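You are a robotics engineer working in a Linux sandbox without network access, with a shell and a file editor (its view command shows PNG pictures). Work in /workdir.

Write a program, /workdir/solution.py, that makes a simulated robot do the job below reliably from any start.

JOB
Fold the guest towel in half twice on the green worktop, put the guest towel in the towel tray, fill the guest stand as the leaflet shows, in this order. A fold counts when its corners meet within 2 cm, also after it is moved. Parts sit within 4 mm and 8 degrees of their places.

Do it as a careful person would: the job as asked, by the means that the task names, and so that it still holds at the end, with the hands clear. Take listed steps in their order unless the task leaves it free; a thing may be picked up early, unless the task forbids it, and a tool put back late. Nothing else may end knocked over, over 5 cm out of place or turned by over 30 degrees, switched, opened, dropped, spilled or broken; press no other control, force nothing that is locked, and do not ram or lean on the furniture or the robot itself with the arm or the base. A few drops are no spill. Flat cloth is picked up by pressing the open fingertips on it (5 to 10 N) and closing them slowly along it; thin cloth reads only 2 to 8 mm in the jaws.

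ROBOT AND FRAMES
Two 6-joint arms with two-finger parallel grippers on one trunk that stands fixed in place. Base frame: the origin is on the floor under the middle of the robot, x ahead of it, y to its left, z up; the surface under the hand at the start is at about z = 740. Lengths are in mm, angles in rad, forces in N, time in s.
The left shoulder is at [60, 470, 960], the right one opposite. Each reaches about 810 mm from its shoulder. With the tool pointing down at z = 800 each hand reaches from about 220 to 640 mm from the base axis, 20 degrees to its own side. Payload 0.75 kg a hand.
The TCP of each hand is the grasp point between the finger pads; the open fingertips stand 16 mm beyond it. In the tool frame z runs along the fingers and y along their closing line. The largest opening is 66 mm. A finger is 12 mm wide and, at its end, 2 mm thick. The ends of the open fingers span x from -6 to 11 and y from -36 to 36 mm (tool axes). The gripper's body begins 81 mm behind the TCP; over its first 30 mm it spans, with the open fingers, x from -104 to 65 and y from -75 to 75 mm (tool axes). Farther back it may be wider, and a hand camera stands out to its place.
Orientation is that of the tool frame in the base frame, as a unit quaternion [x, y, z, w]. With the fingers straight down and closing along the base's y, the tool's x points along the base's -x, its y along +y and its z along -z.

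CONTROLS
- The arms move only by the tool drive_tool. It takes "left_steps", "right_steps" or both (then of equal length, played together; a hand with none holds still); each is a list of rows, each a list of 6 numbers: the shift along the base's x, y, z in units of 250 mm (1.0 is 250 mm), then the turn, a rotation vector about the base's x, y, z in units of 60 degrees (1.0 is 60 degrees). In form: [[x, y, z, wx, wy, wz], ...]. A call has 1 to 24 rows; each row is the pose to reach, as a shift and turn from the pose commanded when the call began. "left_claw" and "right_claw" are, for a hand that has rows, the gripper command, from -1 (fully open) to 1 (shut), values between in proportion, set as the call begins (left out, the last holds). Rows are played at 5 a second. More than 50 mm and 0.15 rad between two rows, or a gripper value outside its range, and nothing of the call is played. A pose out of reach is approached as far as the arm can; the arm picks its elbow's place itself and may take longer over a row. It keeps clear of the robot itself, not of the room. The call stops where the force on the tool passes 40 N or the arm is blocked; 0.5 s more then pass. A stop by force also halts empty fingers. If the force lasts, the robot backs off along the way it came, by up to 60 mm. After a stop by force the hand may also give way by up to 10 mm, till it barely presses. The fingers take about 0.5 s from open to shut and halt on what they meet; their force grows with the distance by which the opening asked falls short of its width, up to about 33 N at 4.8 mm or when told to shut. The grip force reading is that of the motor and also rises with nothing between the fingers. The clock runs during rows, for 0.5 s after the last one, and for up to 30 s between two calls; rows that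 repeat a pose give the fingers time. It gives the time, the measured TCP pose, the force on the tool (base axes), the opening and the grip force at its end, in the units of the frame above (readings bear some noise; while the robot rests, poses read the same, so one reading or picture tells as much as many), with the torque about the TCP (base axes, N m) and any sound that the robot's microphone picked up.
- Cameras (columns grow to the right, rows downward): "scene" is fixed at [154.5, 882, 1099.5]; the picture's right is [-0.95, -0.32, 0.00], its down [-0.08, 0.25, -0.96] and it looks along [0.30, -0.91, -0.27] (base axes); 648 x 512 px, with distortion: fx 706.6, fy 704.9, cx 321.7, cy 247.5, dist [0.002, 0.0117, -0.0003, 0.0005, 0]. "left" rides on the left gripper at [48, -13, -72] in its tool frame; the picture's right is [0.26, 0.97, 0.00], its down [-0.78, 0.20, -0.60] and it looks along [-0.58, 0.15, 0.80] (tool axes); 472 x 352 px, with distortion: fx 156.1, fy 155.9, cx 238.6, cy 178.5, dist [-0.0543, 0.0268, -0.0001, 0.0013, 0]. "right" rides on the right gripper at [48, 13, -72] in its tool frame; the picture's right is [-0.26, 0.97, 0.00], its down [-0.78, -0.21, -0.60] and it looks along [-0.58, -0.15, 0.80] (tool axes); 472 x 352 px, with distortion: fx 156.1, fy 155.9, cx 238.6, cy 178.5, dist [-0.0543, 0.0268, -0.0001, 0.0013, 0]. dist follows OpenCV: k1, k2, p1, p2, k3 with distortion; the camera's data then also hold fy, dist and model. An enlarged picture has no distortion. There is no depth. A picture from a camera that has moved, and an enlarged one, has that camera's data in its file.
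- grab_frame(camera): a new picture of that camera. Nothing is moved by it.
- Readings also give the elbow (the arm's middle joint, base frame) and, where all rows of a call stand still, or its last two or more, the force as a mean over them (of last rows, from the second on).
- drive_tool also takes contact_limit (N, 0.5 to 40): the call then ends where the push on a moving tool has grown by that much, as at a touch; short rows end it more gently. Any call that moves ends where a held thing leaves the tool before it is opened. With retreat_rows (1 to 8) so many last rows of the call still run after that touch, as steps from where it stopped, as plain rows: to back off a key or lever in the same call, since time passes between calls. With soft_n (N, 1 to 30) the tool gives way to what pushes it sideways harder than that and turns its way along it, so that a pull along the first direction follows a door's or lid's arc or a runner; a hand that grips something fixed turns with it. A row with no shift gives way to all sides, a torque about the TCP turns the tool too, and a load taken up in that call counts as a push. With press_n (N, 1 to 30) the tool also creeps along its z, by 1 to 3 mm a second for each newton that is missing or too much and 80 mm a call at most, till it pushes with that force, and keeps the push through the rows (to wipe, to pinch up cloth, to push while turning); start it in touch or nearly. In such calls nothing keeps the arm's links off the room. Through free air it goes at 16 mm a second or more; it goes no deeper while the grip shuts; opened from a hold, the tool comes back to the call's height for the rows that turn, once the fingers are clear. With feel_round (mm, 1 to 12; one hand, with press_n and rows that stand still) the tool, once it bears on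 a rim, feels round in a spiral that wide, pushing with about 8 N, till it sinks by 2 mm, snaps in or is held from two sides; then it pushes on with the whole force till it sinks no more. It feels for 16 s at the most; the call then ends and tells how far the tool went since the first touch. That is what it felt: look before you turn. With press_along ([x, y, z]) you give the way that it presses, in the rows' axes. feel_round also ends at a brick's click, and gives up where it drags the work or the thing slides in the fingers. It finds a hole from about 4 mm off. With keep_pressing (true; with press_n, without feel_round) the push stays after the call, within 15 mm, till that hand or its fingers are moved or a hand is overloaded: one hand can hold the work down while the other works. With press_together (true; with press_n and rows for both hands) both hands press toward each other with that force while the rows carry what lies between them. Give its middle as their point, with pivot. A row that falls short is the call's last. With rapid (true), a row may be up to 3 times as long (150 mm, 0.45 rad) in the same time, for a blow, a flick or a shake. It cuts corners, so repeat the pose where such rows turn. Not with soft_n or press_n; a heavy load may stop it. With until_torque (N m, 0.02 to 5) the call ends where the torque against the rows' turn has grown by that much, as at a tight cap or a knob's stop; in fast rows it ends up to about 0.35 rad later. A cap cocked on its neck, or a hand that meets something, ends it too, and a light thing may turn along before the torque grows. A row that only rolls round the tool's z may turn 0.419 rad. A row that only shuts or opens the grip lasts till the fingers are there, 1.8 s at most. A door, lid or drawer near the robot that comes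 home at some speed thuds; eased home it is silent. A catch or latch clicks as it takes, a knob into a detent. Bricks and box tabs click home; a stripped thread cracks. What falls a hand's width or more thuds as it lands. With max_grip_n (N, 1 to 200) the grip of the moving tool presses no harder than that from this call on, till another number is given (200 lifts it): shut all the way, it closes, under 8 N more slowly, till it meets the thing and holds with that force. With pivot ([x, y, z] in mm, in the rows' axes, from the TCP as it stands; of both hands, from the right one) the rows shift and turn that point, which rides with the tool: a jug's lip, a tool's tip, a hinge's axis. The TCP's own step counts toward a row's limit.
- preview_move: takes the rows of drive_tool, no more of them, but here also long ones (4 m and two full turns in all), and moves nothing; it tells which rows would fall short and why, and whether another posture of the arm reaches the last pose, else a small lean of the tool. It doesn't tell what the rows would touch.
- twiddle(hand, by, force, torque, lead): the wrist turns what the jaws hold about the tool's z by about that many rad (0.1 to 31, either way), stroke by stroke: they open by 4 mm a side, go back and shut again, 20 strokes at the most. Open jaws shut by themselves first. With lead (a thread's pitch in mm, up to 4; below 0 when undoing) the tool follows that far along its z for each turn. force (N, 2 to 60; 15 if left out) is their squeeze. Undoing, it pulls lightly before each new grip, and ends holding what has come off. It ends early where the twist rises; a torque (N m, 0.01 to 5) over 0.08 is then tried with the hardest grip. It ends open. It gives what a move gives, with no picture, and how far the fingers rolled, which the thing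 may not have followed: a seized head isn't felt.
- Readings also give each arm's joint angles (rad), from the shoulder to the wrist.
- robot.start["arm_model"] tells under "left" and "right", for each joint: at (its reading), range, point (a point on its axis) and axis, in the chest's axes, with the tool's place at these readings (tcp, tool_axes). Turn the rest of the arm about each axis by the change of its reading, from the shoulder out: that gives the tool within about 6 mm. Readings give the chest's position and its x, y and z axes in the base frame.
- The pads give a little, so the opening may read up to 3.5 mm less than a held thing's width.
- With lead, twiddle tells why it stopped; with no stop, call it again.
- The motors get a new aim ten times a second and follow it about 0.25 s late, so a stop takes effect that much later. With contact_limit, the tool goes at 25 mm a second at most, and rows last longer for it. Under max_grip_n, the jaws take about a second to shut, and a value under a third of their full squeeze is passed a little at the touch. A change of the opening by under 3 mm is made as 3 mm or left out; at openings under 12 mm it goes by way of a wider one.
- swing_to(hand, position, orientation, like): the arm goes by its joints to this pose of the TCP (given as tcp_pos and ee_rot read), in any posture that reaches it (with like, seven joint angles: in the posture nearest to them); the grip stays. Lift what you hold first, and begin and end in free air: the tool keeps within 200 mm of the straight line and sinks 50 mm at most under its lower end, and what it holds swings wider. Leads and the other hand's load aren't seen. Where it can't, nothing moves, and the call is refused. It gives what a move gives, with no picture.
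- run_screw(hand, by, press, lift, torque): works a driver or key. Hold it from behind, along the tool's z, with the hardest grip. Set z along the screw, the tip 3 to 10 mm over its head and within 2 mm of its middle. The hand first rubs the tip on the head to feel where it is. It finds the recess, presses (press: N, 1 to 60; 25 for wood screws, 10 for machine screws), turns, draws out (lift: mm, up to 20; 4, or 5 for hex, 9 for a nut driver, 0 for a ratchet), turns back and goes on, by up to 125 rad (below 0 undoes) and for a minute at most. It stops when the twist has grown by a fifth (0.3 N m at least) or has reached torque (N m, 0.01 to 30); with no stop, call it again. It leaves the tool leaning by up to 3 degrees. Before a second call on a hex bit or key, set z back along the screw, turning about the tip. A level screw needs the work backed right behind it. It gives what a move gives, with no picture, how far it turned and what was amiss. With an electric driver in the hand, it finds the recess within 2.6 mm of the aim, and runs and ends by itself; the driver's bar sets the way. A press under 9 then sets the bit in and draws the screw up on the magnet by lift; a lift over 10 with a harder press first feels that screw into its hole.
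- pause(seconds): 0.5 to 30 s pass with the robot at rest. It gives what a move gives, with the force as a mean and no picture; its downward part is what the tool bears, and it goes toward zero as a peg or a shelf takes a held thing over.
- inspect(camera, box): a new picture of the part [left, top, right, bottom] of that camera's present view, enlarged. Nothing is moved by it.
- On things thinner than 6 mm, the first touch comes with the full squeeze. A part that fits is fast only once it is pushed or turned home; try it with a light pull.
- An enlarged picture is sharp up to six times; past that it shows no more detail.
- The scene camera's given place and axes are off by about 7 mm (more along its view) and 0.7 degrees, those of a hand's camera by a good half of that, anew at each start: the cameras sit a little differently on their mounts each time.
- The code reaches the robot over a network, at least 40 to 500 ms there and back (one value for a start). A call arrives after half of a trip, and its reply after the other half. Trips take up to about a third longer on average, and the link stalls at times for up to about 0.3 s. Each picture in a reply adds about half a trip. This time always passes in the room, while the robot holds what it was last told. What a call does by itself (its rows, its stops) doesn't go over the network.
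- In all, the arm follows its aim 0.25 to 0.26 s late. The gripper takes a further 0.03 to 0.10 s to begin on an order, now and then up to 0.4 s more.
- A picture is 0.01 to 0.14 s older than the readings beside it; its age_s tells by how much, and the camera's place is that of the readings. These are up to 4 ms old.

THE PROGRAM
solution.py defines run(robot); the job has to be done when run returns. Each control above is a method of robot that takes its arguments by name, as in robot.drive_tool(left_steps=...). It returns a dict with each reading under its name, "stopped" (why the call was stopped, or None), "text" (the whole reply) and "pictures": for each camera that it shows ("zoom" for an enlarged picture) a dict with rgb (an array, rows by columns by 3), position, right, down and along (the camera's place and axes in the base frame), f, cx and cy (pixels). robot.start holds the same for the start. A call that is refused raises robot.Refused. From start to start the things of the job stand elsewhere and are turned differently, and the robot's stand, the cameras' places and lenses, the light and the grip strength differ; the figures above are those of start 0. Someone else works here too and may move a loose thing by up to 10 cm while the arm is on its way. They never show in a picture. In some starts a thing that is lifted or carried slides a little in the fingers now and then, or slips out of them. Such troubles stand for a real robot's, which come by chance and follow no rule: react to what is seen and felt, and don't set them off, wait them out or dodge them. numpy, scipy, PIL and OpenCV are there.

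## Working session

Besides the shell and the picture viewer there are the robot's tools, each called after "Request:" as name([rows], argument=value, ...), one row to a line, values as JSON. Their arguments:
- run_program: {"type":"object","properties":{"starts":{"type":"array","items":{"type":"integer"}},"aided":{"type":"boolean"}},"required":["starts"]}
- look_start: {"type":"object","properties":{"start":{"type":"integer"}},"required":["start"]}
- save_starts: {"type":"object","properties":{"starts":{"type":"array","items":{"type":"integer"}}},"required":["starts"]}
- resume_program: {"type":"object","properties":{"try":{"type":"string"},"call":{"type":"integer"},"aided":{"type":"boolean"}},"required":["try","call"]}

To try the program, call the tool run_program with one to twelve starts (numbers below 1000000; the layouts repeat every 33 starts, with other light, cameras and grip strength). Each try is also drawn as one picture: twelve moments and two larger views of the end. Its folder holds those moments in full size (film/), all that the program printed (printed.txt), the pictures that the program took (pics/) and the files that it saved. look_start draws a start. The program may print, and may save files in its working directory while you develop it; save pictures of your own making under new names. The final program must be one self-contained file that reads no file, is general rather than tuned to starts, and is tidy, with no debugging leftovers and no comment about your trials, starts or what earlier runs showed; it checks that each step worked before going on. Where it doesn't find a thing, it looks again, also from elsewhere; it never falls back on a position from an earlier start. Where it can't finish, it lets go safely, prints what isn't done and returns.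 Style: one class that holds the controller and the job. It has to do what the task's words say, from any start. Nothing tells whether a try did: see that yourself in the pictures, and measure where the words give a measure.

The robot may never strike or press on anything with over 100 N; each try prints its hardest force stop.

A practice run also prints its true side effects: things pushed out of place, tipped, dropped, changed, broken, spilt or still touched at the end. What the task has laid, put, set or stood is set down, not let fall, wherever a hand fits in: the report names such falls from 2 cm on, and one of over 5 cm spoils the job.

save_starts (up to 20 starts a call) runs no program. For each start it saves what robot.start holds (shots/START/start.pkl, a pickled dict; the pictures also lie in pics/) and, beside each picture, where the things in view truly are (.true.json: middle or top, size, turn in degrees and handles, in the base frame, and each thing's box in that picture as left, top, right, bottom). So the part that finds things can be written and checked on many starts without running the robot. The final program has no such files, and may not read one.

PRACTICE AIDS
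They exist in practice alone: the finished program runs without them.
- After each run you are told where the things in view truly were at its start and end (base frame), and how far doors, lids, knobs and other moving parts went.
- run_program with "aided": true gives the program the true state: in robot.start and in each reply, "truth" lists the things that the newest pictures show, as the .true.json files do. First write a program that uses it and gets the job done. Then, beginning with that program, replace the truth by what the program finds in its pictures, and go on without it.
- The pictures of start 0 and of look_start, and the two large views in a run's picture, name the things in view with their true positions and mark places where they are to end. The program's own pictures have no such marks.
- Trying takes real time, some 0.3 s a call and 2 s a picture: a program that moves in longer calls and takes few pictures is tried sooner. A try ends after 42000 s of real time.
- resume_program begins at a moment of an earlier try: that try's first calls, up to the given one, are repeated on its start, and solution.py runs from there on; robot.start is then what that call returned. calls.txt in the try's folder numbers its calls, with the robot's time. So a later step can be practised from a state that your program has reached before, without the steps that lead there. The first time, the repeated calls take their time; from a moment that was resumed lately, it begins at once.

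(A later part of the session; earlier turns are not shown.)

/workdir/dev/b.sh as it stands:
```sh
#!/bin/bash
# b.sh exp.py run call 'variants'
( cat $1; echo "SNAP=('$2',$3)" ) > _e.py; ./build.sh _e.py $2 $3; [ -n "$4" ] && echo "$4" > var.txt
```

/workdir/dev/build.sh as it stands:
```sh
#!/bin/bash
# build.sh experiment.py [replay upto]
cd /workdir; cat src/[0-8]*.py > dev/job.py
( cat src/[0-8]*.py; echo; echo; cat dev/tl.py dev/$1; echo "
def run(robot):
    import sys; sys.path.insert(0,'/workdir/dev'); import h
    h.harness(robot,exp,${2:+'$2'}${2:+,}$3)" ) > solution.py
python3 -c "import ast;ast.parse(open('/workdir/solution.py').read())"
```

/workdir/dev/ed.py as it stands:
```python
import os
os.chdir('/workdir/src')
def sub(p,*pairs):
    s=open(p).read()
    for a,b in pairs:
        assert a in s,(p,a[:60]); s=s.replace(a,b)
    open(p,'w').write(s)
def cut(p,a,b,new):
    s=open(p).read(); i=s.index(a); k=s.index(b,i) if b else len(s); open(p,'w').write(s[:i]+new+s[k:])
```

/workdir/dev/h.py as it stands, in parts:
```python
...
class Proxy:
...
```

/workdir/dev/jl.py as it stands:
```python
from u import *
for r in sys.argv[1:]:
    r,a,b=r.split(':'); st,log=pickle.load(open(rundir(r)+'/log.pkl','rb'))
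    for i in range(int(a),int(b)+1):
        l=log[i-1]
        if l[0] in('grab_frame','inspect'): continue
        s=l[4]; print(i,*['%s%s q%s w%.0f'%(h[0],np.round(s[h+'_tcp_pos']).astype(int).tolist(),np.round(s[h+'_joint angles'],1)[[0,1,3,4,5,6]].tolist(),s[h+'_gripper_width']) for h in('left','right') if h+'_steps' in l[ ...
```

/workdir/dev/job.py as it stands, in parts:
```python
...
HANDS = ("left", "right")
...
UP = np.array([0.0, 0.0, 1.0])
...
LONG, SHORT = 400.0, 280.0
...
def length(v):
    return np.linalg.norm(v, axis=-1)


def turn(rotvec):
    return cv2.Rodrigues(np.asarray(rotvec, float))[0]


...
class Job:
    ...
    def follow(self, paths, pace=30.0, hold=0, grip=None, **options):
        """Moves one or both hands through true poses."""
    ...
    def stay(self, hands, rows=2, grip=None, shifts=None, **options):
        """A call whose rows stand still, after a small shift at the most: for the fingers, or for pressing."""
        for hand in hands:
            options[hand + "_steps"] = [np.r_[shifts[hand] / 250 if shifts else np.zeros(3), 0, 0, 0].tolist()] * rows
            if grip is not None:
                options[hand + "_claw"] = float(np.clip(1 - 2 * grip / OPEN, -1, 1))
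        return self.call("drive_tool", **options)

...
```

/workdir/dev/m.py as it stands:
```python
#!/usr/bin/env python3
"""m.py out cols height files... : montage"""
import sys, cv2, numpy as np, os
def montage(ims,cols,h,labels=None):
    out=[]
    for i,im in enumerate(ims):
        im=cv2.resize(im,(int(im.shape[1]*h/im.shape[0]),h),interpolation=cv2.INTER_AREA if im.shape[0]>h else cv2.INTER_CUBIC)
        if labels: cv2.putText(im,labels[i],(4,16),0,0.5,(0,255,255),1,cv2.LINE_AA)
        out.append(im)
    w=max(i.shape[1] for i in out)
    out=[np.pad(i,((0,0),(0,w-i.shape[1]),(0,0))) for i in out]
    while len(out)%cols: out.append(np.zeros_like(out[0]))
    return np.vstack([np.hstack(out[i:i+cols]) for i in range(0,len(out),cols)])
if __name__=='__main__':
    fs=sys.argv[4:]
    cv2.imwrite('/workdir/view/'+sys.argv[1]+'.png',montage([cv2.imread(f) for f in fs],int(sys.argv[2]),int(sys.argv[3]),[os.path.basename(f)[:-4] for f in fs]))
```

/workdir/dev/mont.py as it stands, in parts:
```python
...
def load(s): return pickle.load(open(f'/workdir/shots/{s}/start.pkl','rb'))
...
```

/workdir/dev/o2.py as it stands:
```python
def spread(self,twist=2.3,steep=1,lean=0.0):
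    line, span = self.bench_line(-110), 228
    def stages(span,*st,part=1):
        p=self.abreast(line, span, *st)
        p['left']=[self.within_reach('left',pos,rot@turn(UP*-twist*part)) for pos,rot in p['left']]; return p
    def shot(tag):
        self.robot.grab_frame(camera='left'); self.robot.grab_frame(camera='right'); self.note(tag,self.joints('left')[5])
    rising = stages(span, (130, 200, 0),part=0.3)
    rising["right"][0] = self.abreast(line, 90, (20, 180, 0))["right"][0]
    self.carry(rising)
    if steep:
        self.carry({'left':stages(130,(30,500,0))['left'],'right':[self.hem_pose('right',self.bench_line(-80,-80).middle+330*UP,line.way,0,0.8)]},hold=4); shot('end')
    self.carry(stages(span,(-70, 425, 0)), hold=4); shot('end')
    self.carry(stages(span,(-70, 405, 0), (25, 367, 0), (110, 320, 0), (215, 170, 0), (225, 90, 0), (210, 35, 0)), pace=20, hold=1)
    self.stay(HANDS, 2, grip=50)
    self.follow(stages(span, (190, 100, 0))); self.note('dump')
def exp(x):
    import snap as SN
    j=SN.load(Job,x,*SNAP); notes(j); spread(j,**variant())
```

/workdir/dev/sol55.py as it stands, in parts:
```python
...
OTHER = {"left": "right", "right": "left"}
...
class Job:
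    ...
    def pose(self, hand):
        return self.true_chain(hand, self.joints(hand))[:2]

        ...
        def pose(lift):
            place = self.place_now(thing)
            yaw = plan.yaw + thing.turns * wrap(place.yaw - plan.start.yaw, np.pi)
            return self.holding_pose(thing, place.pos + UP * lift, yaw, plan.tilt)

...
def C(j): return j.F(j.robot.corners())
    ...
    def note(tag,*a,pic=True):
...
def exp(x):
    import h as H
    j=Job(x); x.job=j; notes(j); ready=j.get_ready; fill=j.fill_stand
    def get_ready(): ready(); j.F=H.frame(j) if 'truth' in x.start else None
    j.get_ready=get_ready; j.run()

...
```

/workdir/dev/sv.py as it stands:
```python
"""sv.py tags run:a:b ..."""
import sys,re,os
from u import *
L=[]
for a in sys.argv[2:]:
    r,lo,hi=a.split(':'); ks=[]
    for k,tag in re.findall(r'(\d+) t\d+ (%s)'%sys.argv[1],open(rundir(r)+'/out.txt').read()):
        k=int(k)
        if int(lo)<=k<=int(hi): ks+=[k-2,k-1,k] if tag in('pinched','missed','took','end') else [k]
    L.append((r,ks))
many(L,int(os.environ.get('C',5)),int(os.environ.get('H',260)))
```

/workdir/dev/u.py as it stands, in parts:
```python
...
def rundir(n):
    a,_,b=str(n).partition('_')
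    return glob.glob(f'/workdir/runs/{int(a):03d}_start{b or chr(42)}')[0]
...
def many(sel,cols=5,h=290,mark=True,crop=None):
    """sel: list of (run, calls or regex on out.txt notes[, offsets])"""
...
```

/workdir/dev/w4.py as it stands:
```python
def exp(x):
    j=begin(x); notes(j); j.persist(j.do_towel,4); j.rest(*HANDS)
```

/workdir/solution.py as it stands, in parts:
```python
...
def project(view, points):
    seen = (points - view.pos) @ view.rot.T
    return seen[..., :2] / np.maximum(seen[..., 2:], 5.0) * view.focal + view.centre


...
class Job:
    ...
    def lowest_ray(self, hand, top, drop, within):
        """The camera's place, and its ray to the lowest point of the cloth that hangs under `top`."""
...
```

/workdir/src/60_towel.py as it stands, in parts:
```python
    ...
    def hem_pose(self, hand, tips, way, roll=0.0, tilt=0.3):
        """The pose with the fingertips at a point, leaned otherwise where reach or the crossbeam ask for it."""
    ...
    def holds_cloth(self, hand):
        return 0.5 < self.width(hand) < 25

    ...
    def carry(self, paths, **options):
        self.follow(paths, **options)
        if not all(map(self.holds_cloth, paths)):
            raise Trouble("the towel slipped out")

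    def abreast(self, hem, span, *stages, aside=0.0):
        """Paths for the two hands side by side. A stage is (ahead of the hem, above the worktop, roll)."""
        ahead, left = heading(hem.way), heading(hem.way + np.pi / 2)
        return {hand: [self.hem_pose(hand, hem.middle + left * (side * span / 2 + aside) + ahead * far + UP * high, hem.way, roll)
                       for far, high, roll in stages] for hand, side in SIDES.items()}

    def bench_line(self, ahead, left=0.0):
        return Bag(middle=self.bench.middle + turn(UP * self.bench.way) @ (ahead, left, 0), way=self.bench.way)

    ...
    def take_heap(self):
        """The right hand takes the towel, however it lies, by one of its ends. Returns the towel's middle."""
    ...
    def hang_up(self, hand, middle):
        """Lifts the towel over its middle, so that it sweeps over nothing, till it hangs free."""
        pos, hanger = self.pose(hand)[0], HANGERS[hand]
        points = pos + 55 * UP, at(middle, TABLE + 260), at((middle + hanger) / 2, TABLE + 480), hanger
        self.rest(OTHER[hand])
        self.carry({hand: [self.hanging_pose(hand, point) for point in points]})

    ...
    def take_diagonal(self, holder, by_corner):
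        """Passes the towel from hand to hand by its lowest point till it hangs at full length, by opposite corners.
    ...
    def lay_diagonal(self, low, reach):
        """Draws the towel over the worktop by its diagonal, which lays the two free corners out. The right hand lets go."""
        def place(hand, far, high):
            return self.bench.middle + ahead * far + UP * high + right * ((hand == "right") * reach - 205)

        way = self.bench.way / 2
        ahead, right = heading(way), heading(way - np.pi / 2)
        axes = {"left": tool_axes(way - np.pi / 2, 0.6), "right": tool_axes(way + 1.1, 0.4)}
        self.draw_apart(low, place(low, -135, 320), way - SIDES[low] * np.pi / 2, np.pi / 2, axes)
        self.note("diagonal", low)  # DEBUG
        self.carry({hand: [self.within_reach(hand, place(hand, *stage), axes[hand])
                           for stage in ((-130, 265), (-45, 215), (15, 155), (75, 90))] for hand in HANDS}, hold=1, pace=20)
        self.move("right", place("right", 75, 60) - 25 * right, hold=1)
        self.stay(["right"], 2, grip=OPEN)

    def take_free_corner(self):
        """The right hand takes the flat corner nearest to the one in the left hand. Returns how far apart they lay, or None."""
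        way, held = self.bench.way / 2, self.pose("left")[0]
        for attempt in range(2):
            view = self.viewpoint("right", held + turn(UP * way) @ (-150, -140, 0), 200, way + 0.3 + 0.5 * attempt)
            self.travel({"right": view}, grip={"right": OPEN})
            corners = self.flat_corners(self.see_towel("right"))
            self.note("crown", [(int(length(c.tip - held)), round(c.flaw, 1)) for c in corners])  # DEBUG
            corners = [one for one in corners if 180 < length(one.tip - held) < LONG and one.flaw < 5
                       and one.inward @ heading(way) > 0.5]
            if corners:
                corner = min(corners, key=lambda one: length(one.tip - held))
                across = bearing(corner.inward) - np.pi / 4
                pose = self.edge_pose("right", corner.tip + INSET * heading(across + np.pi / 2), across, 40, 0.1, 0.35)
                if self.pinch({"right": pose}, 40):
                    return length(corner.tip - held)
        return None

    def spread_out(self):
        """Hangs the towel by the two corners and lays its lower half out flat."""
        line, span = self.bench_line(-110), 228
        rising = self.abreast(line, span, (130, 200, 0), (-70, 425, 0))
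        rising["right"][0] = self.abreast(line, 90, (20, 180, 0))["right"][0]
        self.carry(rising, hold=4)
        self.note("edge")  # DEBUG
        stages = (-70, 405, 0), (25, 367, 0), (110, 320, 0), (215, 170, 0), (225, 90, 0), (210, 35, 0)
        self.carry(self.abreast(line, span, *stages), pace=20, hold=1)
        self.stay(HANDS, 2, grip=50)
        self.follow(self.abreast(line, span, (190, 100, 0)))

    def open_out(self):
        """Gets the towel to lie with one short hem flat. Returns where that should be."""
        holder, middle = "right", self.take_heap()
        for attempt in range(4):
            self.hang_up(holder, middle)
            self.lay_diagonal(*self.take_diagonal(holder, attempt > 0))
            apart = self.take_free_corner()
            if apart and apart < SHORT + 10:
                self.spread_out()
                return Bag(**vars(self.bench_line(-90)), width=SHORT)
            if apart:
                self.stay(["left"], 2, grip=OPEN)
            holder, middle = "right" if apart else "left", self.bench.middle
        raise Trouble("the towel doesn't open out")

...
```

```bash
cd /workdir/dev; cat ../runs/05[78]_*/out.txt | cut -c1-180 ; C=7 H=200 python3 sv.py 'end|dump' 57_46:0:999 58_46:0:999
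```

```text
variant steep=1
Traceback (most recent call last):
  File "/workdir/dev/h.py", line 52, in harness
    try: fn(x)
         ~~^^^
  File "solution.py", line 2009, in exp
    j=SN.load(Job,x,*SNAP); notes(j); spread(j,**variant())
                                      ~~~~~~^^^^^^^^^^^^^^^
  File "solution.py", line 2000, in spread
    self.carry(rising)
    ~~~~~~~~~~^^^^^^^^
  File "solution.py", line 1506, in carry
    raise Trouble("the towel slipped out")
RuntimeError: the towel slipped out
[164 t246 r13] end
variant steep=0
Traceback (most recent call last):
  File "/workdir/dev/h.py", line 52, in harness
    try: fn(x)
         ~~^^^
  File "solution.py", line 2009, in exp
    j=SN.load(Job,x,*SNAP); notes(j); spread(j,**variant())
                                      ~~~~~~^^^^^^^^^^^^^^^
  File "solution.py", line 2000, in spread
    self.carry(rising)
    ~~~~~~~~~~^^^^^^^^
  File "solution.py", line 1506, in carry
    raise Trouble("the towel slipped out")
RuntimeError: the towel slipped out
[164 t246 r13] end
Traceback (most recent call last):
  File "/workdir/dev/sv.py", line 11, in <module>
    many(L,int(os.environ.get('C',5)),int(os.environ.get('H',260)))
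    ~~~~^^^^^^^^^^^^^^^^^^^^^^^^^^^^^^^^^^^^^^^^^^^^^^^^^^^^^^^^^^^
  File "/workdir/dev/u.py", line 82, in many
    show(ims,cols,h,lab)
    ~~~~^^^^^^^^^^^^^^^^
  File "/workdir/dev/u.py", line 52, in show
    cv2.imwrite(f'/workdir/view/{name}.png',montage([np.ascontiguousarray(i[...,::-1]) for i in ims],cols,h,labels))
                                            ~~~~~~~^^^^^^^^^^^^^^^^^^^^^^^^^^^^^^^^^^^^^^^^^^^^^^^^^^^^^^^^^^^^^^^^
  File "/workdir/dev/m.py", line 10, in montage
    w=max(i.shape[1] for i in out)
ValueError: max() iterable argument is empty
```

View /workdir/view/a.png

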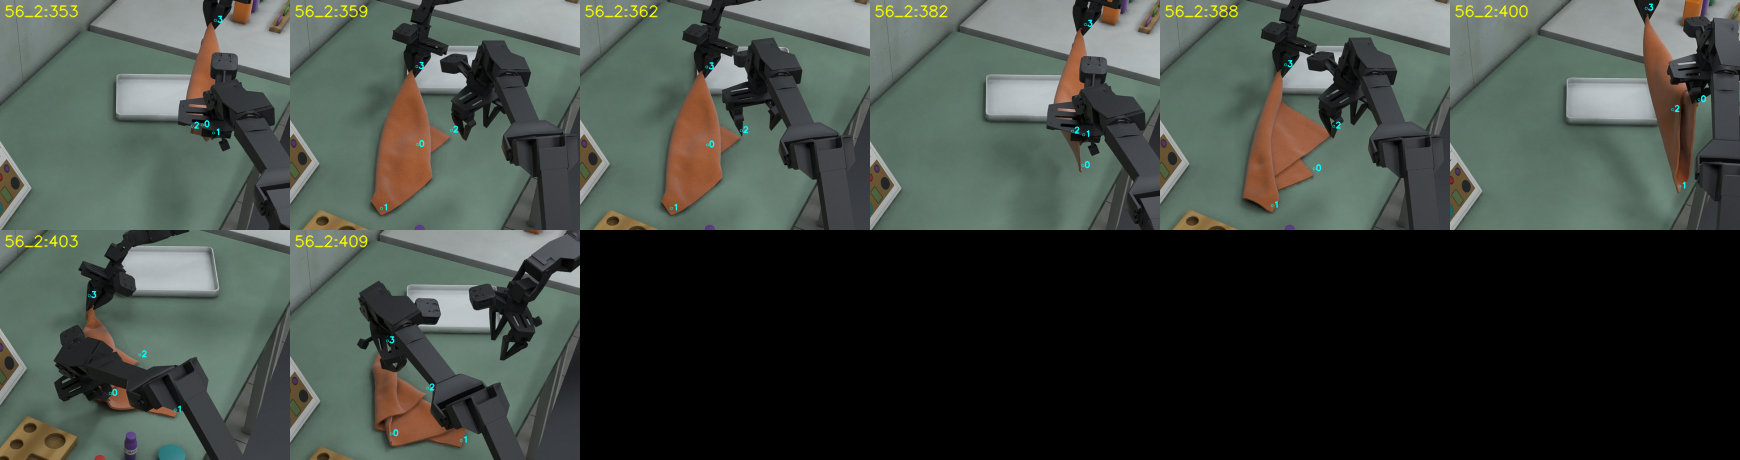

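```bash
cd /workdir/dev; cat ../runs/05[25]_*/out.txt | grep -o ' [lr][0-9.]*{' | tr -d ' lr{' | sort -n | uniq -c | head -18 | awk '{printf "%s:%s ",$2,$1}'; python3 - <<'E'
import pickle,h,glob,numpy as np,collections
st,log=pickle.load(open(h.rundir('57_46')+'/log.pkl','rb'))
print([(i+1,l[4]['left_gripper_width'],l[4]['left_gripper_force']) for i,l in enumerate(log) if i>138 and l[0]=='drive_tool'])
c=collections.Counter()
for f in glob.glob('../runs/05[25]_*/log.pkl'):
    st,log=pickle.load(open(f,'rb'))
    for l in log:
        if l[0]=='drive_tool':
            for hd in('left','right'):
                if l[4][hd+'_gripper_width']<1.6: c[l[4][hd+'_gripper_width']]+=1
print(sorted(c.items()))
E
```

```text
0:24 0.2:3 0.3:1 0.5:1 0.7:4 0.8:1 0.9:1 1:2 1.1:3 1.2:1 1.3:4 1.4:6 1.6:8 1.7:3 1.8:4 1.9:11 2.0:4 2.1:4 [(140, 1.1, 25.8), (141, 1.1, 26.3), (145, 0.8, 25.8), (146, 0.8, 25.9), (147, 0.8, 26.1), (148, 0.8, 25.7), (149, 0.8, 25.9), (150, 0.8, 26.5), (153, 0.8, 25.5), (154, 0.8, 26.2), (155, 0.8, 26.2), (156, 0.8, 25.4), (157, 0.8, 25.8), (158, 0.8, 25.8), (159, 0.8, 26.5), (160, 0.8, 25.6), (164, 0.5, 26.3)]
[(0.0, 70), (0.2, 3), (0.3, 2), (0.5, 1), (0.7, 41), (0.8, 18), (0.9, 1), (1.0, 13), (1.1, 16), (1.2, 5), (1.3, 48), (1.4, 46), (1.5, 4)]
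```

```bash
cd /workdir/dev; cat ../runs/05[25]_*/out.txt | grep ' [lr]0\.[1-5]' | cut -c1-120; sed -i 's/return 0.5 < self.width(hand) < 25/return 0.1 < self.width(hand) < 25/' ../src/60_towel.py; ./b.sh o2.py 55_46 163 'steep=1 steep=0'
```

```text
149 t222 took 381 l0.2{0:[13,-0,-12]} r7.5{2:[-5,-46,32]}
280 t458 took 343 l0.3{1:[11,2,-12]} r9.9{3:[30,24,14]}
312 t509 took 422 l1.6{1:[10,-0,-14]} r0.5{3:[14,-1,-10]}
446 t773 took 427 l0.2{1:[11,1,-16]} r2.5{3:[19,-0,3]}
461 t794 took 419 l0.2{1:[11,1,-22]} r2.5{3:[18,-2,0]}
```

Request:
resume_program(try="055_start46", call=163, aided=true)

```text
start 46: the program ran to its end; ended at 266 s after 19 calls; force stops 0; side effects: none; picture: runs/059_start46/film.png
truly, at the start (base frame, mm): guest towel middle [526.0, -65.0, 764.0], its own corners [[439.0, -71.0, 743.0], [530.0, -128.0, 743.0], [669.0, -106.0, 743.0], [451.0, -52.0, 793.0]], 22% lying open; green worktop top [635.0, -13.0, 740.0], turned -84.0 degrees; towel tray top [533.0, -426.0, 744.0], turned -75.0 degrees; cotton pot middle [420.0, 552.0, 761.0], turned 41.0 degrees; guest tumbler middle [337.0, 380.0, 776.0], turned 130.0 degrees; wrapped guest soap middle [498.0, 28.0, 754.0], turned -79.0 degrees; blue miniature middle [501.0, 521.0, 777.0], turned -132.0 degrees; yellow miniature middle [560.0, 64.0, 777.0], turned -8.0 degrees; red miniature middle [433.0, 347.0, 777.0], turned -16.0 degrees; purple miniature middle [347.0, 543.0, 777.0], turned 172.0 degrees; pot lid middle [400.0, 184.0, 747.0], turned 20.0 degrees; tumbler cover middle [352.0, 18.0, 747.0], turned 141.0 degrees; guest stand middle [540.0, 325.0, 751.0], turned -84.0 degrees
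truly, at the end (base frame, mm): guest towel middle [542.0, 26.0, 748.0], its own corners [[476.0, 149.0, 767.0], [591.0, -100.0, 758.0], [470.0, -149.0, 744.0], [392.0, 115.0, 745.0]], 54% lying open; green worktop top [635.0, -13.0, 740.0], turned -84.0 degrees; towel tray top [533.0, -426.0, 744.0], turned -75.0 degrees; cotton pot middle [420.0, 552.0, 761.0], turned 41.0 degrees; guest tumbler middle [337.0, 380.0, 776.0], turned 130.0 degrees; wrapped guest soap middle [387.0, 458.0, 754.0], turned -84.0 degrees; blue miniature middle [501.0, 521.0, 777.0], turned -132.0 degrees; yellow miniature middle [323.0, 204.0, 777.0], turned 12.0 degrees; red miniature middle [433.0, 347.0, 777.0], turned -16.0 degrees; purple miniature middle [347.0, 543.0, 777.0], turned 172.0 degrees; pot lid middle [400.0, 184.0, 747.0], turned 20.0 degrees; tumbler cover middle [308.0, 283.0, 747.0], turned 172.0 degrees; guest stand middle [540.0, 325.0, 751.0], turned -84.0 degrees; leaflet middle [816.0, 192.0, 873.0], turned -93.0 degrees; towel tray middle [533.0, -426.0, 752.0], turned -75.0 degrees
```

```bash
cd /workdir/dev; cat ../runs/059_*/out.txt | cut -c1-180 | grep -v '^  '; C=4 H=260 python3 sv.py 'end|dump' 59_46:0:999
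```

```text
variant steep=1
171 t251 end 2.3 C[[-93,78,513],[-80,-96,329],[-56,108,31],[-3,39,144]]
177 t254 end 2.5 C[[-183,124,464],[-173,-113,429],[-161,-93,59],[-126,167,105]]
182 t265 dump  C[[101,176,27],[56,-94,18],[-72,-67,4],[12,196,5]]
[182 t266 r83] end
```

View /workdir/view/a.png

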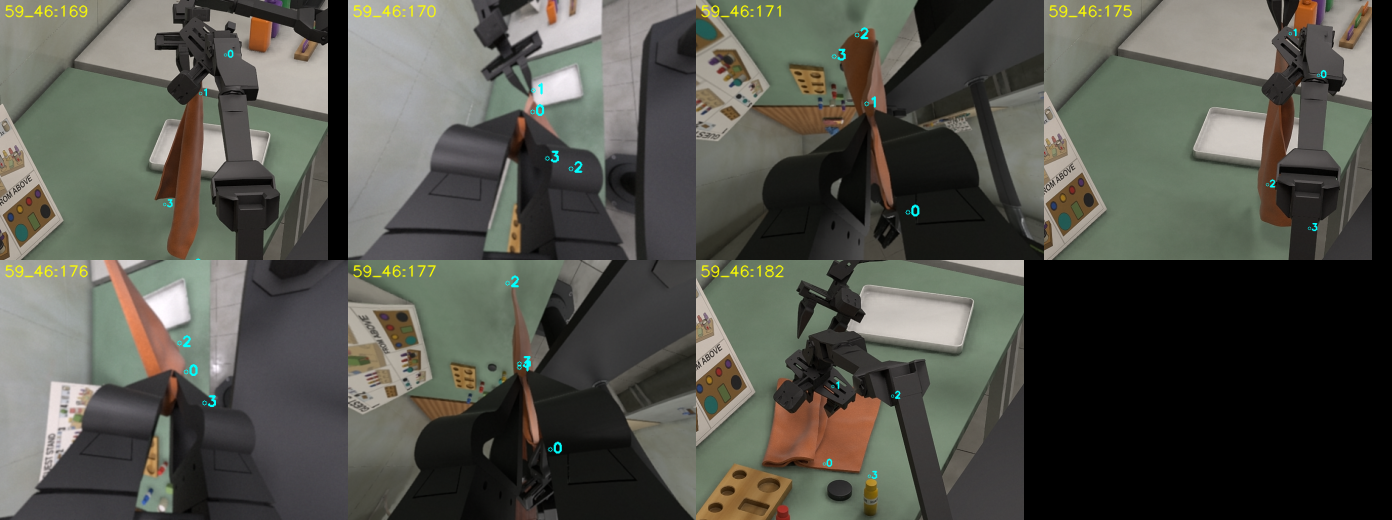

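```bash
cd /workdir/dev; python3 - <<'E'
from ed import *
cut('60_towel.py','    def spread_out(','    def open_out(','''    def spread_out(self):
        """Hangs the towel by the two corners and lays its lower half out flat.

        The diagonal fold leaves the cloth wound round the left corner, so that hand rises first and unwinds it.
        """
        def paths(span, *stages, unwound=2.3):
            both = self.abreast(line, span, *stages)
            both["left"] = [(pos - 20 * UP, rot @ turn(UP * -unwound)) for pos, rot in both["left"]]
            return both

        line = self.bench_line(-110, -15)
        rising = paths(250, (130, 220, 0), unwound=0.7)["left"] + paths(160, (30, 520, 0))["left"]
        self.carry({"left": rising, "right": [self.hem_pose("right", self.bench_line(-85, left).middle + UP * high, line.way, 0, tilt)
                                              for left, high, tilt in ((-45, 180, 0.3), (-80, 330, 0.8))]}, hold=3)
        self.carry(paths(228, (-70, 425, 0)), hold=4)
        self.note("edge")  # DEBUG
        self.carry(paths(228, (-70, 405, 0), (25, 367, 0), (110, 320, 0), (215, 170, 0), (225, 95, 0), (210, 50, 0)), pace=20, hold=1)
        self.stay(HANDS, 2, grip=50)
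        self.follow(paths(228, (190, 130, 0)))
        self.follow(paths(240, (130, 190, 0), unwound=1.0))

''')
sub('60_towel.py',
("if 180 < length(one.tip - held) < LONG and one.flaw < 5","if 135 < length(one.tip - held) < LONG and one.flaw < 6.8"),
("place(low, -135, 320)","place(low, -140, 320)"),
("((-130, 265), (-45, 215), (15, 155), (75, 90))","((-140, 255), (35, 155), (75, 90))"),
('''        holder, middle = "right", self.take_heap()
        for attempt in range(4):
            self.hang_up(holder, middle)
            self.lay_diagonal(*self.take_diagonal(holder, attempt > 0))
''','''        holder, middle, apart = "right", self.take_heap(), None
        for _ in range(4):
            self.hang_up(holder, middle)
            self.lay_diagonal(*self.take_diagonal(holder, by_corner=bool(apart)))
'''))
E
for a in "37 213 232" "45 213 248" "47 420 524"; do set -- $a; awk -v a=$2 -v b=$3 '{k=($1=="SHORT"||$1=="STOP"||$1=="TROUBLE")?$2:$1} k+0>a&&k+0<=b' ../runs/055_start$1/out.txt | cut -c1-150; echo; done; python3 jl.py 55_47:520:524 | cut -c1-220; python3 -c "
from u import *
many([('55_37',[222,226,228,230,232]),('55_45',[242,243,244,248]),('55_47',[469,473,475,477,515,516,517,519,521,523])],6,220)"
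```

```text
217 t344 pressed [[0.4,0.1,1.1]]
222 t348 pinched  l3.4{0:[12,-1,20]} r4.4{3:[17,2,8]}
TROUBLE 232 Mishap: the towel's lowest point isn't to be made out

234 t397 pressed [[0.3,-0.9,5.2]]
238 t405 pinched  r4.7{2:[43,-33,26]}
TROUBLE 248 Mishap: the hanging towel isn't to be seen

421 t630 pinched  r12{3:[25,48,13]}
  SHORT 422 ['r(row 18: the arm is stretched; short by 11.0 mm and 0.017 rad)']
431 t648 tip [-4.6,5.0,6.3] 356
433 t651 tip [-5.5,8.9,9.0] 353
435 t652 tip [-5.7,9.5,9.0] 353
440 t657 took 347 l2.4{1:[11,3,9]} r12{3:[46,21,19]}
444 t664 passed  C[[22,264,501],[-4,151,634],[14,150,293],[-49,80,206]]
449 t671 tip [12,19,0.32] 444
451 t673 tip [-16,-36,-21] 465
453 t676 tip [-9.9,-41,-19] 462
458 t680 took 463 l2.4{1:[13,1,8]} r0{3:[-8,-11,40]}
464 t689 tip [-5.9,7.0,27] 413
466 t691 tip [-36,-59,8.7] 431
468 t693 tip [-30,-57,4.5] 435
473 t698 took 440 l2.3{1:[12,1,10]} r0{3:[10,-30,62]}
TROUBLE 477 Mishap: the towel's lowest point isn't to be made out
502 t751 pressed [[0.3,1.5,11]]
506 t754 pinched  r13{0:[-22,2,30]}
513 t770 tip [-19,19,-3.3] 365
515 t772 tip [-5.5,-3.6,0.23] 362
517 t774 tip [-5.8,-3.8,-0.15] 362
522 t778 took 360 l2.4{2:[-42,22,-46],3:[4,2,-6]} r13{0:[-24,-6,30]}
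  STOP 524 row 3 (left hand): the force on the tool passed its limit at 40 
TROUBLE 524 Mishap: stopped in row 3 (left hand): the force on the tool passed its limit at 40 N (the readings are from after the stop); the commanded

523 l[393, 63, 1389] q[0.8, 0.3, 0.3, 0.3, 1.3, -0.2] w2 r[383, -174, 1160] q[0.5, -0.2, 1.7, 0.7, 1.0, -1.0] w12  
524 l[405, 58, 1366] q[0.8, 0.3, 0.5, 0.3, 1.2, -0.2] w2 r[389, -173, 1148] q[0.5, -0.1, 1.7, 0.7, 1.0, -1.0] w12 row 3 (left hand): the force on the tool passed i 
```

View /workdir/view/a.png

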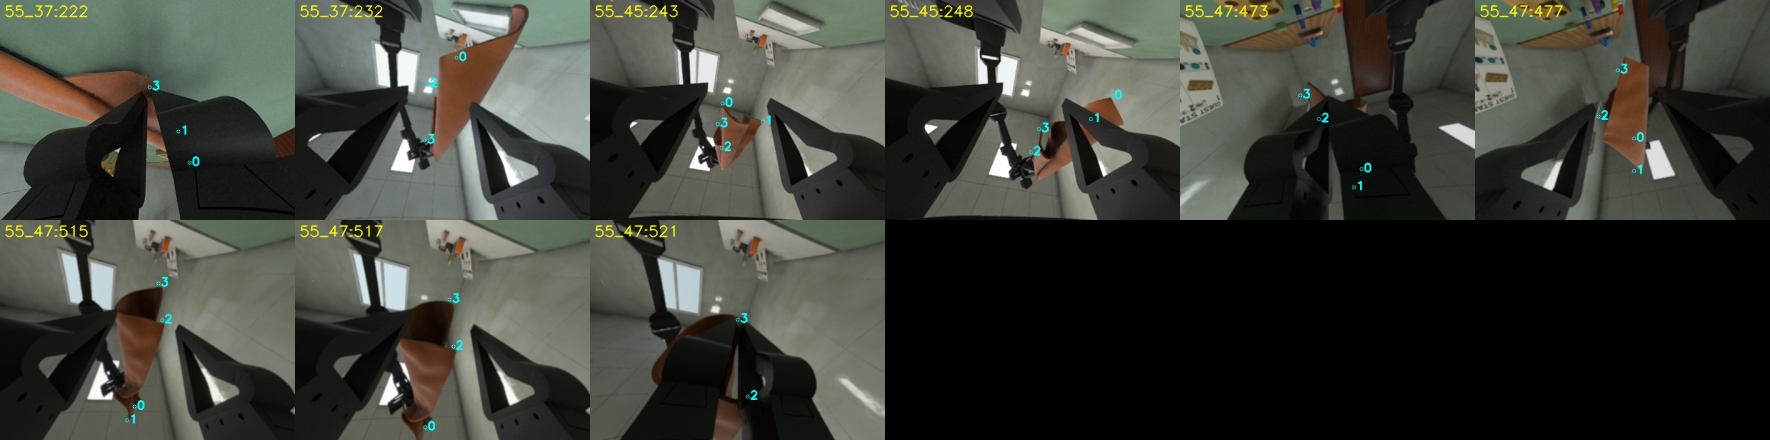

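```bash
cd /workdir/dev; cat > tc.py <<'E'
import pickle,h,sys,numpy as np
for a in sys.argv[1:]:
    r,lo,hi=a.split(':'); st,log=pickle.load(open(h.rundir(r)+'/log.pkl','rb')); print(r)
    for i in range(int(lo),int(hi)+1):
        n,k,rep,_,s=log[i-1]; T=[t for t in rep.get('truth',[]) if t['name']=='guest towel']
        if n=='drive_tool': print(i,'t%.0f'%s['clock'],*['%s%s w%.0f F%.0f'%(hd[0],np.array(s[hd+'_tcp_pos']).round().astype(int).tolist(),s[hd+'_gripper_width'],np.linalg.norm(s[hd+'_contact_force'])) for hd in('left','right')])
        elif T: print(i,k.get('camera'),np.array(T[0]['own_corners']).astype(int).tolist())
E
python3 tc.py 55_37:223:232 55_45:239:248 55_47:445:477 55_47:518:524
```

```text
55_37
223 t352 l[466, 138, 832] w66 F12 r[456, -176, 786] w4 F8
224 t356 l[289, 422, 1010] w66 F6 r[456, -176, 786] w4 F8
225 t361 l[289, 422, 1010] w66 F6 r[436, -76, 1161] w4 F8
226 t364 l[289, 422, 1010] w66 F5 r[386, -74, 1392] w4 F25
227 t368 l[411, 134, 997] w66 F14 r[386, -74, 1392] w4 F19
228 t371 l[362, 94, 1001] w66 F6 r[386, -74, 1392] w4 F20
229 left [[392, -85, 1071], [417, -24, 965], [344, -66, 1141], [389, -74, 1373]]
230 t373 l[362, 94, 1001] w66 F6 r[385, -74, 1302] w4 F3
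231 t375 l[358, 98, 997] w66 F6 r[384, -73, 1299] w4 F10
232 left [[387, -85, 968], [418, -26, 863], [340, -60, 1042], [383, -77, 1281]]
55_45
239 t411 l[287, 433, 1007] w66 F11 r[450, -48, 1268] w5 F17
240 t413 l[287, 433, 1007] w66 F12 r[379, -75, 1394] w5 F8
241 t417 l[410, 133, 990] w66 F15 r[378, -75, 1394] w5 F5
242 t420 l[348, 93, 993] w66 F6 r[378, -75, 1394] w5 F5
243 left [[333, 21, 1036], [487, -102, 1142], [371, -89, 1319], [331, -78, 1176]]
244 t422 l[348, 93, 993] w66 F7 r[380, -74, 1282] w5 F18
245 t424 l[348, 93, 989] w66 F13 r[381, -75, 1280] w5 F25
246 left [[347, 25, 912], [475, -108, 1016], [352, -107, 1217], [327, -66, 1057]]
247 t427 l[280, 33, 941] w66 F6 r[381, -75, 1280] w5 F24
248 left [[348, 26, 912], [476, -109, 1016], [352, -107, 1217], [328, -65, 1056]]
55_47
445 t666 l[385, 83, 1398] w2 F23 r[418, -128, 993] w66 F12
446 t669 l[385, 83, 1398] w2 F21 r[343, -85, 974] w66 F6
447 right [[355, 94, 1198], [391, 80, 1374], [439, 58, 1036], [393, 33, 943]]
448 t672 l[385, 83, 1398] w2 F23 r[295, -25, 965] w66 F12
449 right [[359, 90, 1197], [391, 80, 1374], [440, 52, 1036], [382, 18, 944]]
450 t674 l[385, 83, 1398] w2 F23 r[384, -38, 960] w66 F13
451 right [[357, 89, 1196], [391, 80, 1374], [441, 54, 1036], [380, 13, 945]]
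452 t676 l[385, 83, 1398] w2 F21 r[344, -74, 920] w66 F7
453 right [[357, 90, 1197], [391, 80, 1374], [439, 49, 1036], [374, 12, 945]]
454 t678 l[385, 83, 1398] w2 F22 r[349, -23, 927] w66 F9
455 t680 l[385, 83, 1398] w2 F22 r[350, -23, 928] w0 F7
456 scene [[357, 89, 1197], [391, 80, 1374], [438, 48, 1036], [377, 12, 945]]
457 left [[357, 89, 1197], [391, 80, 1374], [438, 48, 1036], [377, 12, 945]]
458 right [[356, 89, 1197], [391, 80, 1374], [438, 49, 1036], [376, 12, 945]]
459 t682 l[385, 83, 1398] w2 F22 r[414, -121, 988] w66 F8
460 t685 l[382, 80, 1393] w2 F28 r[414, -122, 988] w66 F8
461 t687 l[382, 80, 1393] w2 F28 r[341, -83, 979] w66 F14
462 right [[358, 65, 1206], [394, 83, 1376], [444, 99, 1039], [438, 35, 949]]
463 t689 l[382, 80, 1393] w2 F27 r[340, -33, 998] w66 F12
464 right [[360, 53, 1208], [394, 83, 1376], [443, 105, 1039], [440, 37, 949]]
465 t692 l[382, 80, 1393] w2 F27 r[423, -27, 994] w66 F14
466 right [[359, 65, 1206], [394, 83, 1376], [443, 103, 1039], [437, 34, 949]]
467 t694 l[382, 80, 1393] w2 F27 r[381, -74, 959] w66 F15
468 right [[359, 63, 1207], [394, 83, 1376], [443, 102, 1039], [437, 33, 949]]
469 t696 l[382, 80, 1393] w2 F26 r[397, -20, 952] w66 F8
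470 t698 l[382, 80, 1393] w2 F27 r[397, -20, 952] w0 F7
471 scene [[360, 57, 1207], [394, 83, 1376], [443, 103, 1039], [439, 36, 949]]
472 left [[360, 57, 1207], [394, 83, 1376], [443, 103, 1039], [439, 36, 949]]
473 right [[360, 59, 1207], [394, 83, 1376], [443, 103, 1039], [439, 35, 949]]
474 t700 l[382, 80, 1393] w2 F28 r[410, -122, 993] w66 F14
475 t704 l[390, 92, 1400] w2 F27 r[409, -122, 992] w66 F15
476 t706 l[390, 92, 1400] w2 F27 r[343, -83, 974] w66 F15
477 right [[357, 103, 1202], [389, 83, 1379], [421, 35, 1043], [349, 25, 952]]
55_47
518 t777 l[391, -103, 1035] w66 F9 r[393, -73, 1392] w13 F24
519 t779 l[390, -103, 1036] w2 F2 r[393, -73, 1392] w13 F24
520 scene [[421, -54, 1402], [396, -6, 1357], [406, -64, 1076], [387, -101, 1027]]
521 left [[421, -54, 1402], [396, -6, 1357], [406, -64, 1076], [387, -101, 1027]]
522 right [[421, -54, 1402], [396, -6, 1357], [407, -64, 1076], [387, -101, 1027]]
523 t784 l[393, 63, 1389] w2 F29 r[383, -174, 1160] w12 F10
524 t785 l[405, 58, 1366] w2 F15 r[389, -173, 1148] w12 F12
```

```bash
cd /workdir/dev; python3 -c "
from u import *
many([('55_37',[229]),('55_45',[246]),('55_47',[447,449,451,453,462,464,466,468])],5,260)"
```

```text
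(no output)
```

View /workdir/view/a.png

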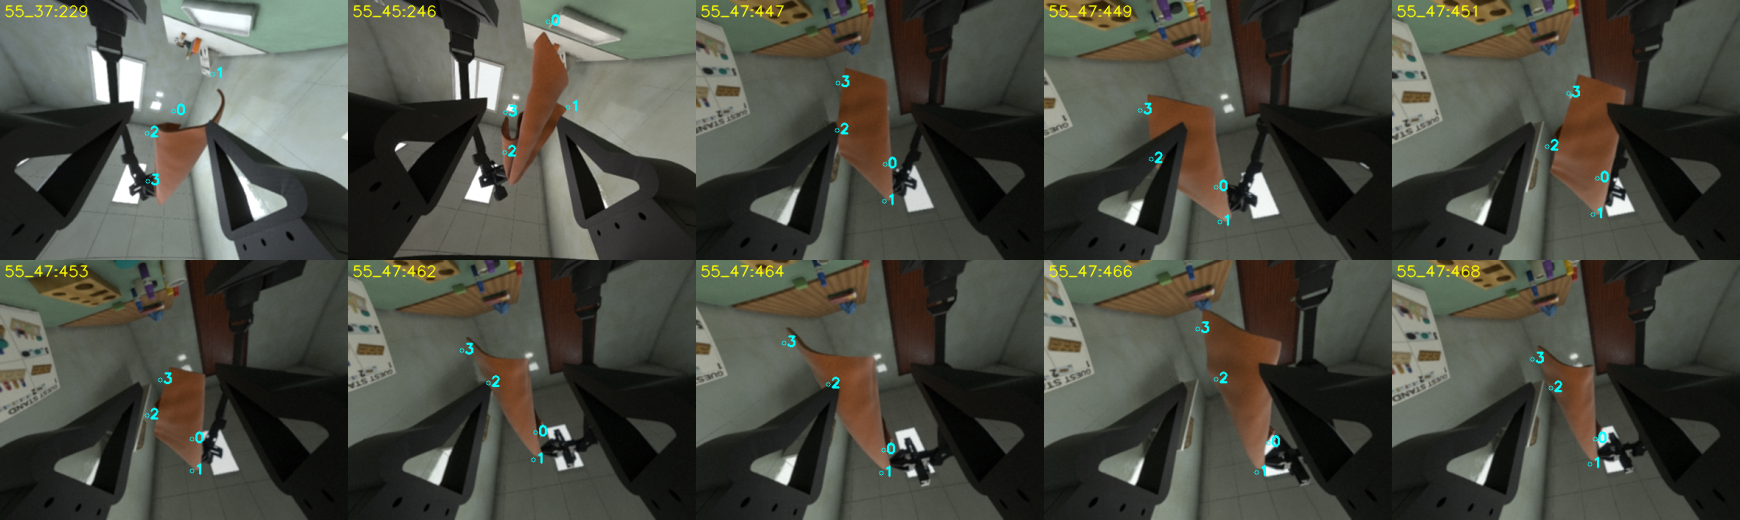

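```bash
cd /workdir/dev; grep -n "def develop" -A42 ../src/20_vision.py | cut -c1-170; cat > lr.py <<'E'
"""collect lowest_ray inputs by replay"""
import sys,importlib.util,io,contextlib,pickle,h,numpy as np
def take(sol,run):
    sp=importlib.util.spec_from_file_location('sol',sol); S=importlib.util.module_from_spec(sp); sp.loader.exec_module(S)
    x=h.Proxy(None,run); f=S.Job.lowest_ray; pic=S.Job.picture; R=[]; last=[None]
    def picture(j,*a): last[0]=pic(j,*a); return last[0]
    def g(j,hand,*a):
        try: return f(j,hand,*a)
        finally:
            v=last[0]; R.append(dict(run=run,k=len(x.log),args=a,C=S.C(j),holder=j.pose(S.OTHER[hand])[0],view=S.Bag(tone=v.tone.astype(np.float16),pos=v.pos,rot=v.rot,focal=v.focal,centre=v.centre,labels=v.labels.astype(np.uint8))))
    S.Job.lowest_ray=g; S.Job.picture=picture
    def stop(j): raise h.EndOfLog
    S.Job.fill_stand=stop
    with contextlib.redirect_stdout(io.StringIO()):
        try: S.exp(x)
        except h.EndOfLog: pass
    pickle.dump(R,open(f'snaps/lr_{run}.pkl','wb')); print(run,len(R))
for r in sys.argv[2:]: take(sys.argv[1],r)
E
(timeout 560 python3 lr.py sol55.py 55_47 55_37 55_35 55_36 & timeout 560 python3 lr.py sol55.py 55_45 55_46; wait)
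```

```text
9:    def develop(self, camera, picture):
10-        """A picture without distortion, its colours named, with what places its camera."""
11-        focal = np.array([picture["f"], picture.get("fy", picture["f"])])
12-        view = Bag(camera=camera, focal=focal, centre=np.array([picture["cx"], picture["cy"]]), jitter=np.zeros(6),
13-                   told_pos=np.array(picture["position"], float), seen=set(),
14-                   told_rot=turn(rotvec(np.array([picture[axis] for axis in ("right", "down", "along")]))))
15-        rgb = picture["rgb"].astype(np.float32)
16-        if "dist" in picture:
17-            matrix = np.array([[focal[0], 0, view.centre[0]], [0, focal[1], view.centre[1]], [0, 0, 1]])
18-            rgb = cv2.undistort(rgb, matrix, np.array(picture["dist"], float))
19-        light = np.log(cv2.GaussianBlur(rgb, (0, 0), 0.8) + 3)
20-        tone = np.dstack([light[..., 0] - light[..., 1], light[..., 2] - light[..., 1], light.mean(2)])
21-        green = self.worktop_green(view, tone)
22-        view.tone = tone - green
23-        view.labels = self.name_colours(view.tone)
24-        red, mid, blue = np.exp(light - np.r_[green[0], 0, green[1]] - green[2]).astype(np.float32).transpose(2, 0, 1)
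25-        view.mix = np.dstack([red - mid, blue - mid, (red + mid + blue) / 3])
26-        view.lever = np.zeros((6, len(self.estimate)))
27-        if camera in HANDS:
28-            view.joints = self.joints(camera)
29-            view.pivot, view.tool, jac = self.chain(camera, view.joints)
30-            view.told_pos += view.tool @ self.arms[camera].mount
31-            view.lever[:, CAMERA_SLOTS[camera]] = self.error_model(view.tool, jac)
32-        else:
33-            view.pivot = view.told_pos
34-            view.lever[:, CAMERA_SLOTS[camera]] = np.eye(6)
35-        return self.aim(view)
36-
37-    def aim(self, view, estimate=None):
38-        error = view.lever @ (self.estimate if estimate is None else estimate) + view.jitter
39-        spin = turn(error[3:])
40-        view.rot, view.pos = view.told_rot @ spin.T, view.pivot + error[:3] + spin @ (view.told_pos - view.pivot)
41-        return view
42-
43-    def worktop_green(self, view, tone):
44-        """The worktop's tone in this picture. At first it is the commonest one in front of the robot."""
45-        if view.camera not in self.green:
46-            told = Bag(pos=view.told_pos, rot=view.told_rot, focal=view.focal, centre=view.centre)
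47-            grid = np.stack(np.meshgrid(np.arange(300, 620, 12.0), np.arange(-400, 400, 12.0), TABLE), -1)[:, :, 0]
48-            tones = sample(tone, project(told, grid)).reshape(-1, 3)
49-            tones = tones[tones[:, 2] > 3.9]
50-            self.green[view.camera] = tones[(length(tones[:, None, :2] - tones[:, :2]) < 0.04).sum(1).argmax()]
51-        tones, green = tone[::3, ::3].reshape(-1, 3), self.green[view.camera]
55_45 147
55_46 17
55_47 64
55_37 39
55_35 8
55_36 8
```

```bash
cd /workdir/dev; cat > lr2.py <<'E'
import ov,pickle,glob,numpy as np,cv2,sys
from m import montage
S=ov.load('/workdir/solution.py')
R=[r for f in sorted(glob.glob('snaps/lr_*.pkl')) for r in pickle.load(open(f,'rb'))]
class J(S.Job):
    def __init__(s): pass
    def picture(s,h): return s.v
j=J(); bad=[]; ims=[]; lab=[]; E=[]
for r in R:
    v=j.v=r['view']; v.tone=v.tone.astype(np.float32); c=r['C'][r['C'][:,2].argmin()]
    try: o=j.lowest_ray('left',*r['args'])
    except RuntimeError: o=None
    e=999 if o is None else S.length(np.cross(c-o[0],o[1])); E.append(e)
    if e>14:
        bad.append('%s:%d=%d'%(r['run'][3:],r['k'],e)); t=v.tone
        im=np.clip(np.exp(np.dstack([t[...,1],0*t[...,0],t[...,0]])-(t[...,:1]+t[...,1:2])/3+t[...,2:])*90,0,255).astype(np.uint8).copy()
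        cv2.circle(im,tuple(S.project(v,c).astype(int)),5,(255,255,0),2)
        if o: cv2.circle(im,tuple(S.project(v,o[0]+o[1]*100).astype(int)),5,(0,255,0),2)
        ims.append(im); lab.append(bad[-1])
print(len(R),len(bad),np.median(E).round(1),' '.join(bad))
cv2.imwrite('../view/a.png',montage(ims[:24],6,210,lab[:24]))
for r in R:
    if r['run']=='55_47' and r['k'] in(449,466):
        t=r['view'].tone; print([t[y,x].round(2).tolist() for x,y in((320,40),(300,60),(340,100),(230,160),(280,160),(250,220))])
E
./build.sh w4.py; python3 lr2.py
```

```text
283 93 8.4 35:115=23 35:117=33 35:133=39 36:162=18 36:166=32 37:166=23 37:179=18 37:181=15 37:183=38 37:185=16 37:229=66 45:155=16 45:248=999 45:342=32 45:346=50 45:348=31 45:378=67 45:381=65 45:383=51 45:385=74 45:387=73 45:402=17 45:406=90 45:408=16 45:465=16 45:500=60 45:503=56 45:505=61 45:507=49 45:509=56 45:525=70 45:536=14 45:540=91 45:584=38 45:586=23 45:588=31 45:590=15 45:647=25 45:663=18 45:698=62 45:700=49 45:726=14 45:754=14 45:812=53 45:815=40 45:817=20 45:819=29 45:821=25 45:867=65 45:870=79 45:872=73 45:874=79 45:876=77 45:888=26 45:895=20 45:897=28 45:910=60 45:938=67 45:942=27 45:944=57 45:953=26 45:955=47 45:957=34 45:959=16 45:988=14 45:990=15 45:1023=37 45:1026=33 45:1028=31 45:1030=32 45:1032=37 45:1044=15 45:1046=16 46:206=26 46:209=38 46:211=31 46:213=28 47:128=19 47:252=23 47:254=24 47:426=14 47:433=14 47:451=50 47:462=28 47:464=27 47:466=45 47:477=64 47:511=17 47:556=20 47:558=20 47:578=55 47:593=27 47:595=24
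[[0.14000000059604645, 0.12999999523162842, -1.2699999809265137], [0.699999988079071, -0.14000000059604645, -1.2200000286102295], [0.10999999940395355, 0.07999999821186066, -0.23000000417232513], [0.44999998807907104, -0.009999999776482582, -0.23999999463558197], [0.10999999940395355, 0.05999999865889549, -0.44999998807907104], [0.1599999964237213, 0.05000000074505806, -0.49000000953674316]]
[[0.7599999904632568, -0.23000000417232513, -1.2300000190734863], [0.699999988079071, -0.23000000417232513, -1.2100000381469727], [0.6499999761581421, -0.12999999523162842, -1.2999999523162842], [0.4399999976158142, -0.05999999865889549, -0.4000000059604645], [0.7200000286102295, -0.46000000834465027, -0.6800000071525574], [0.17000000178813934, 0.05000000074505806, -0.5099999904632568]]
```

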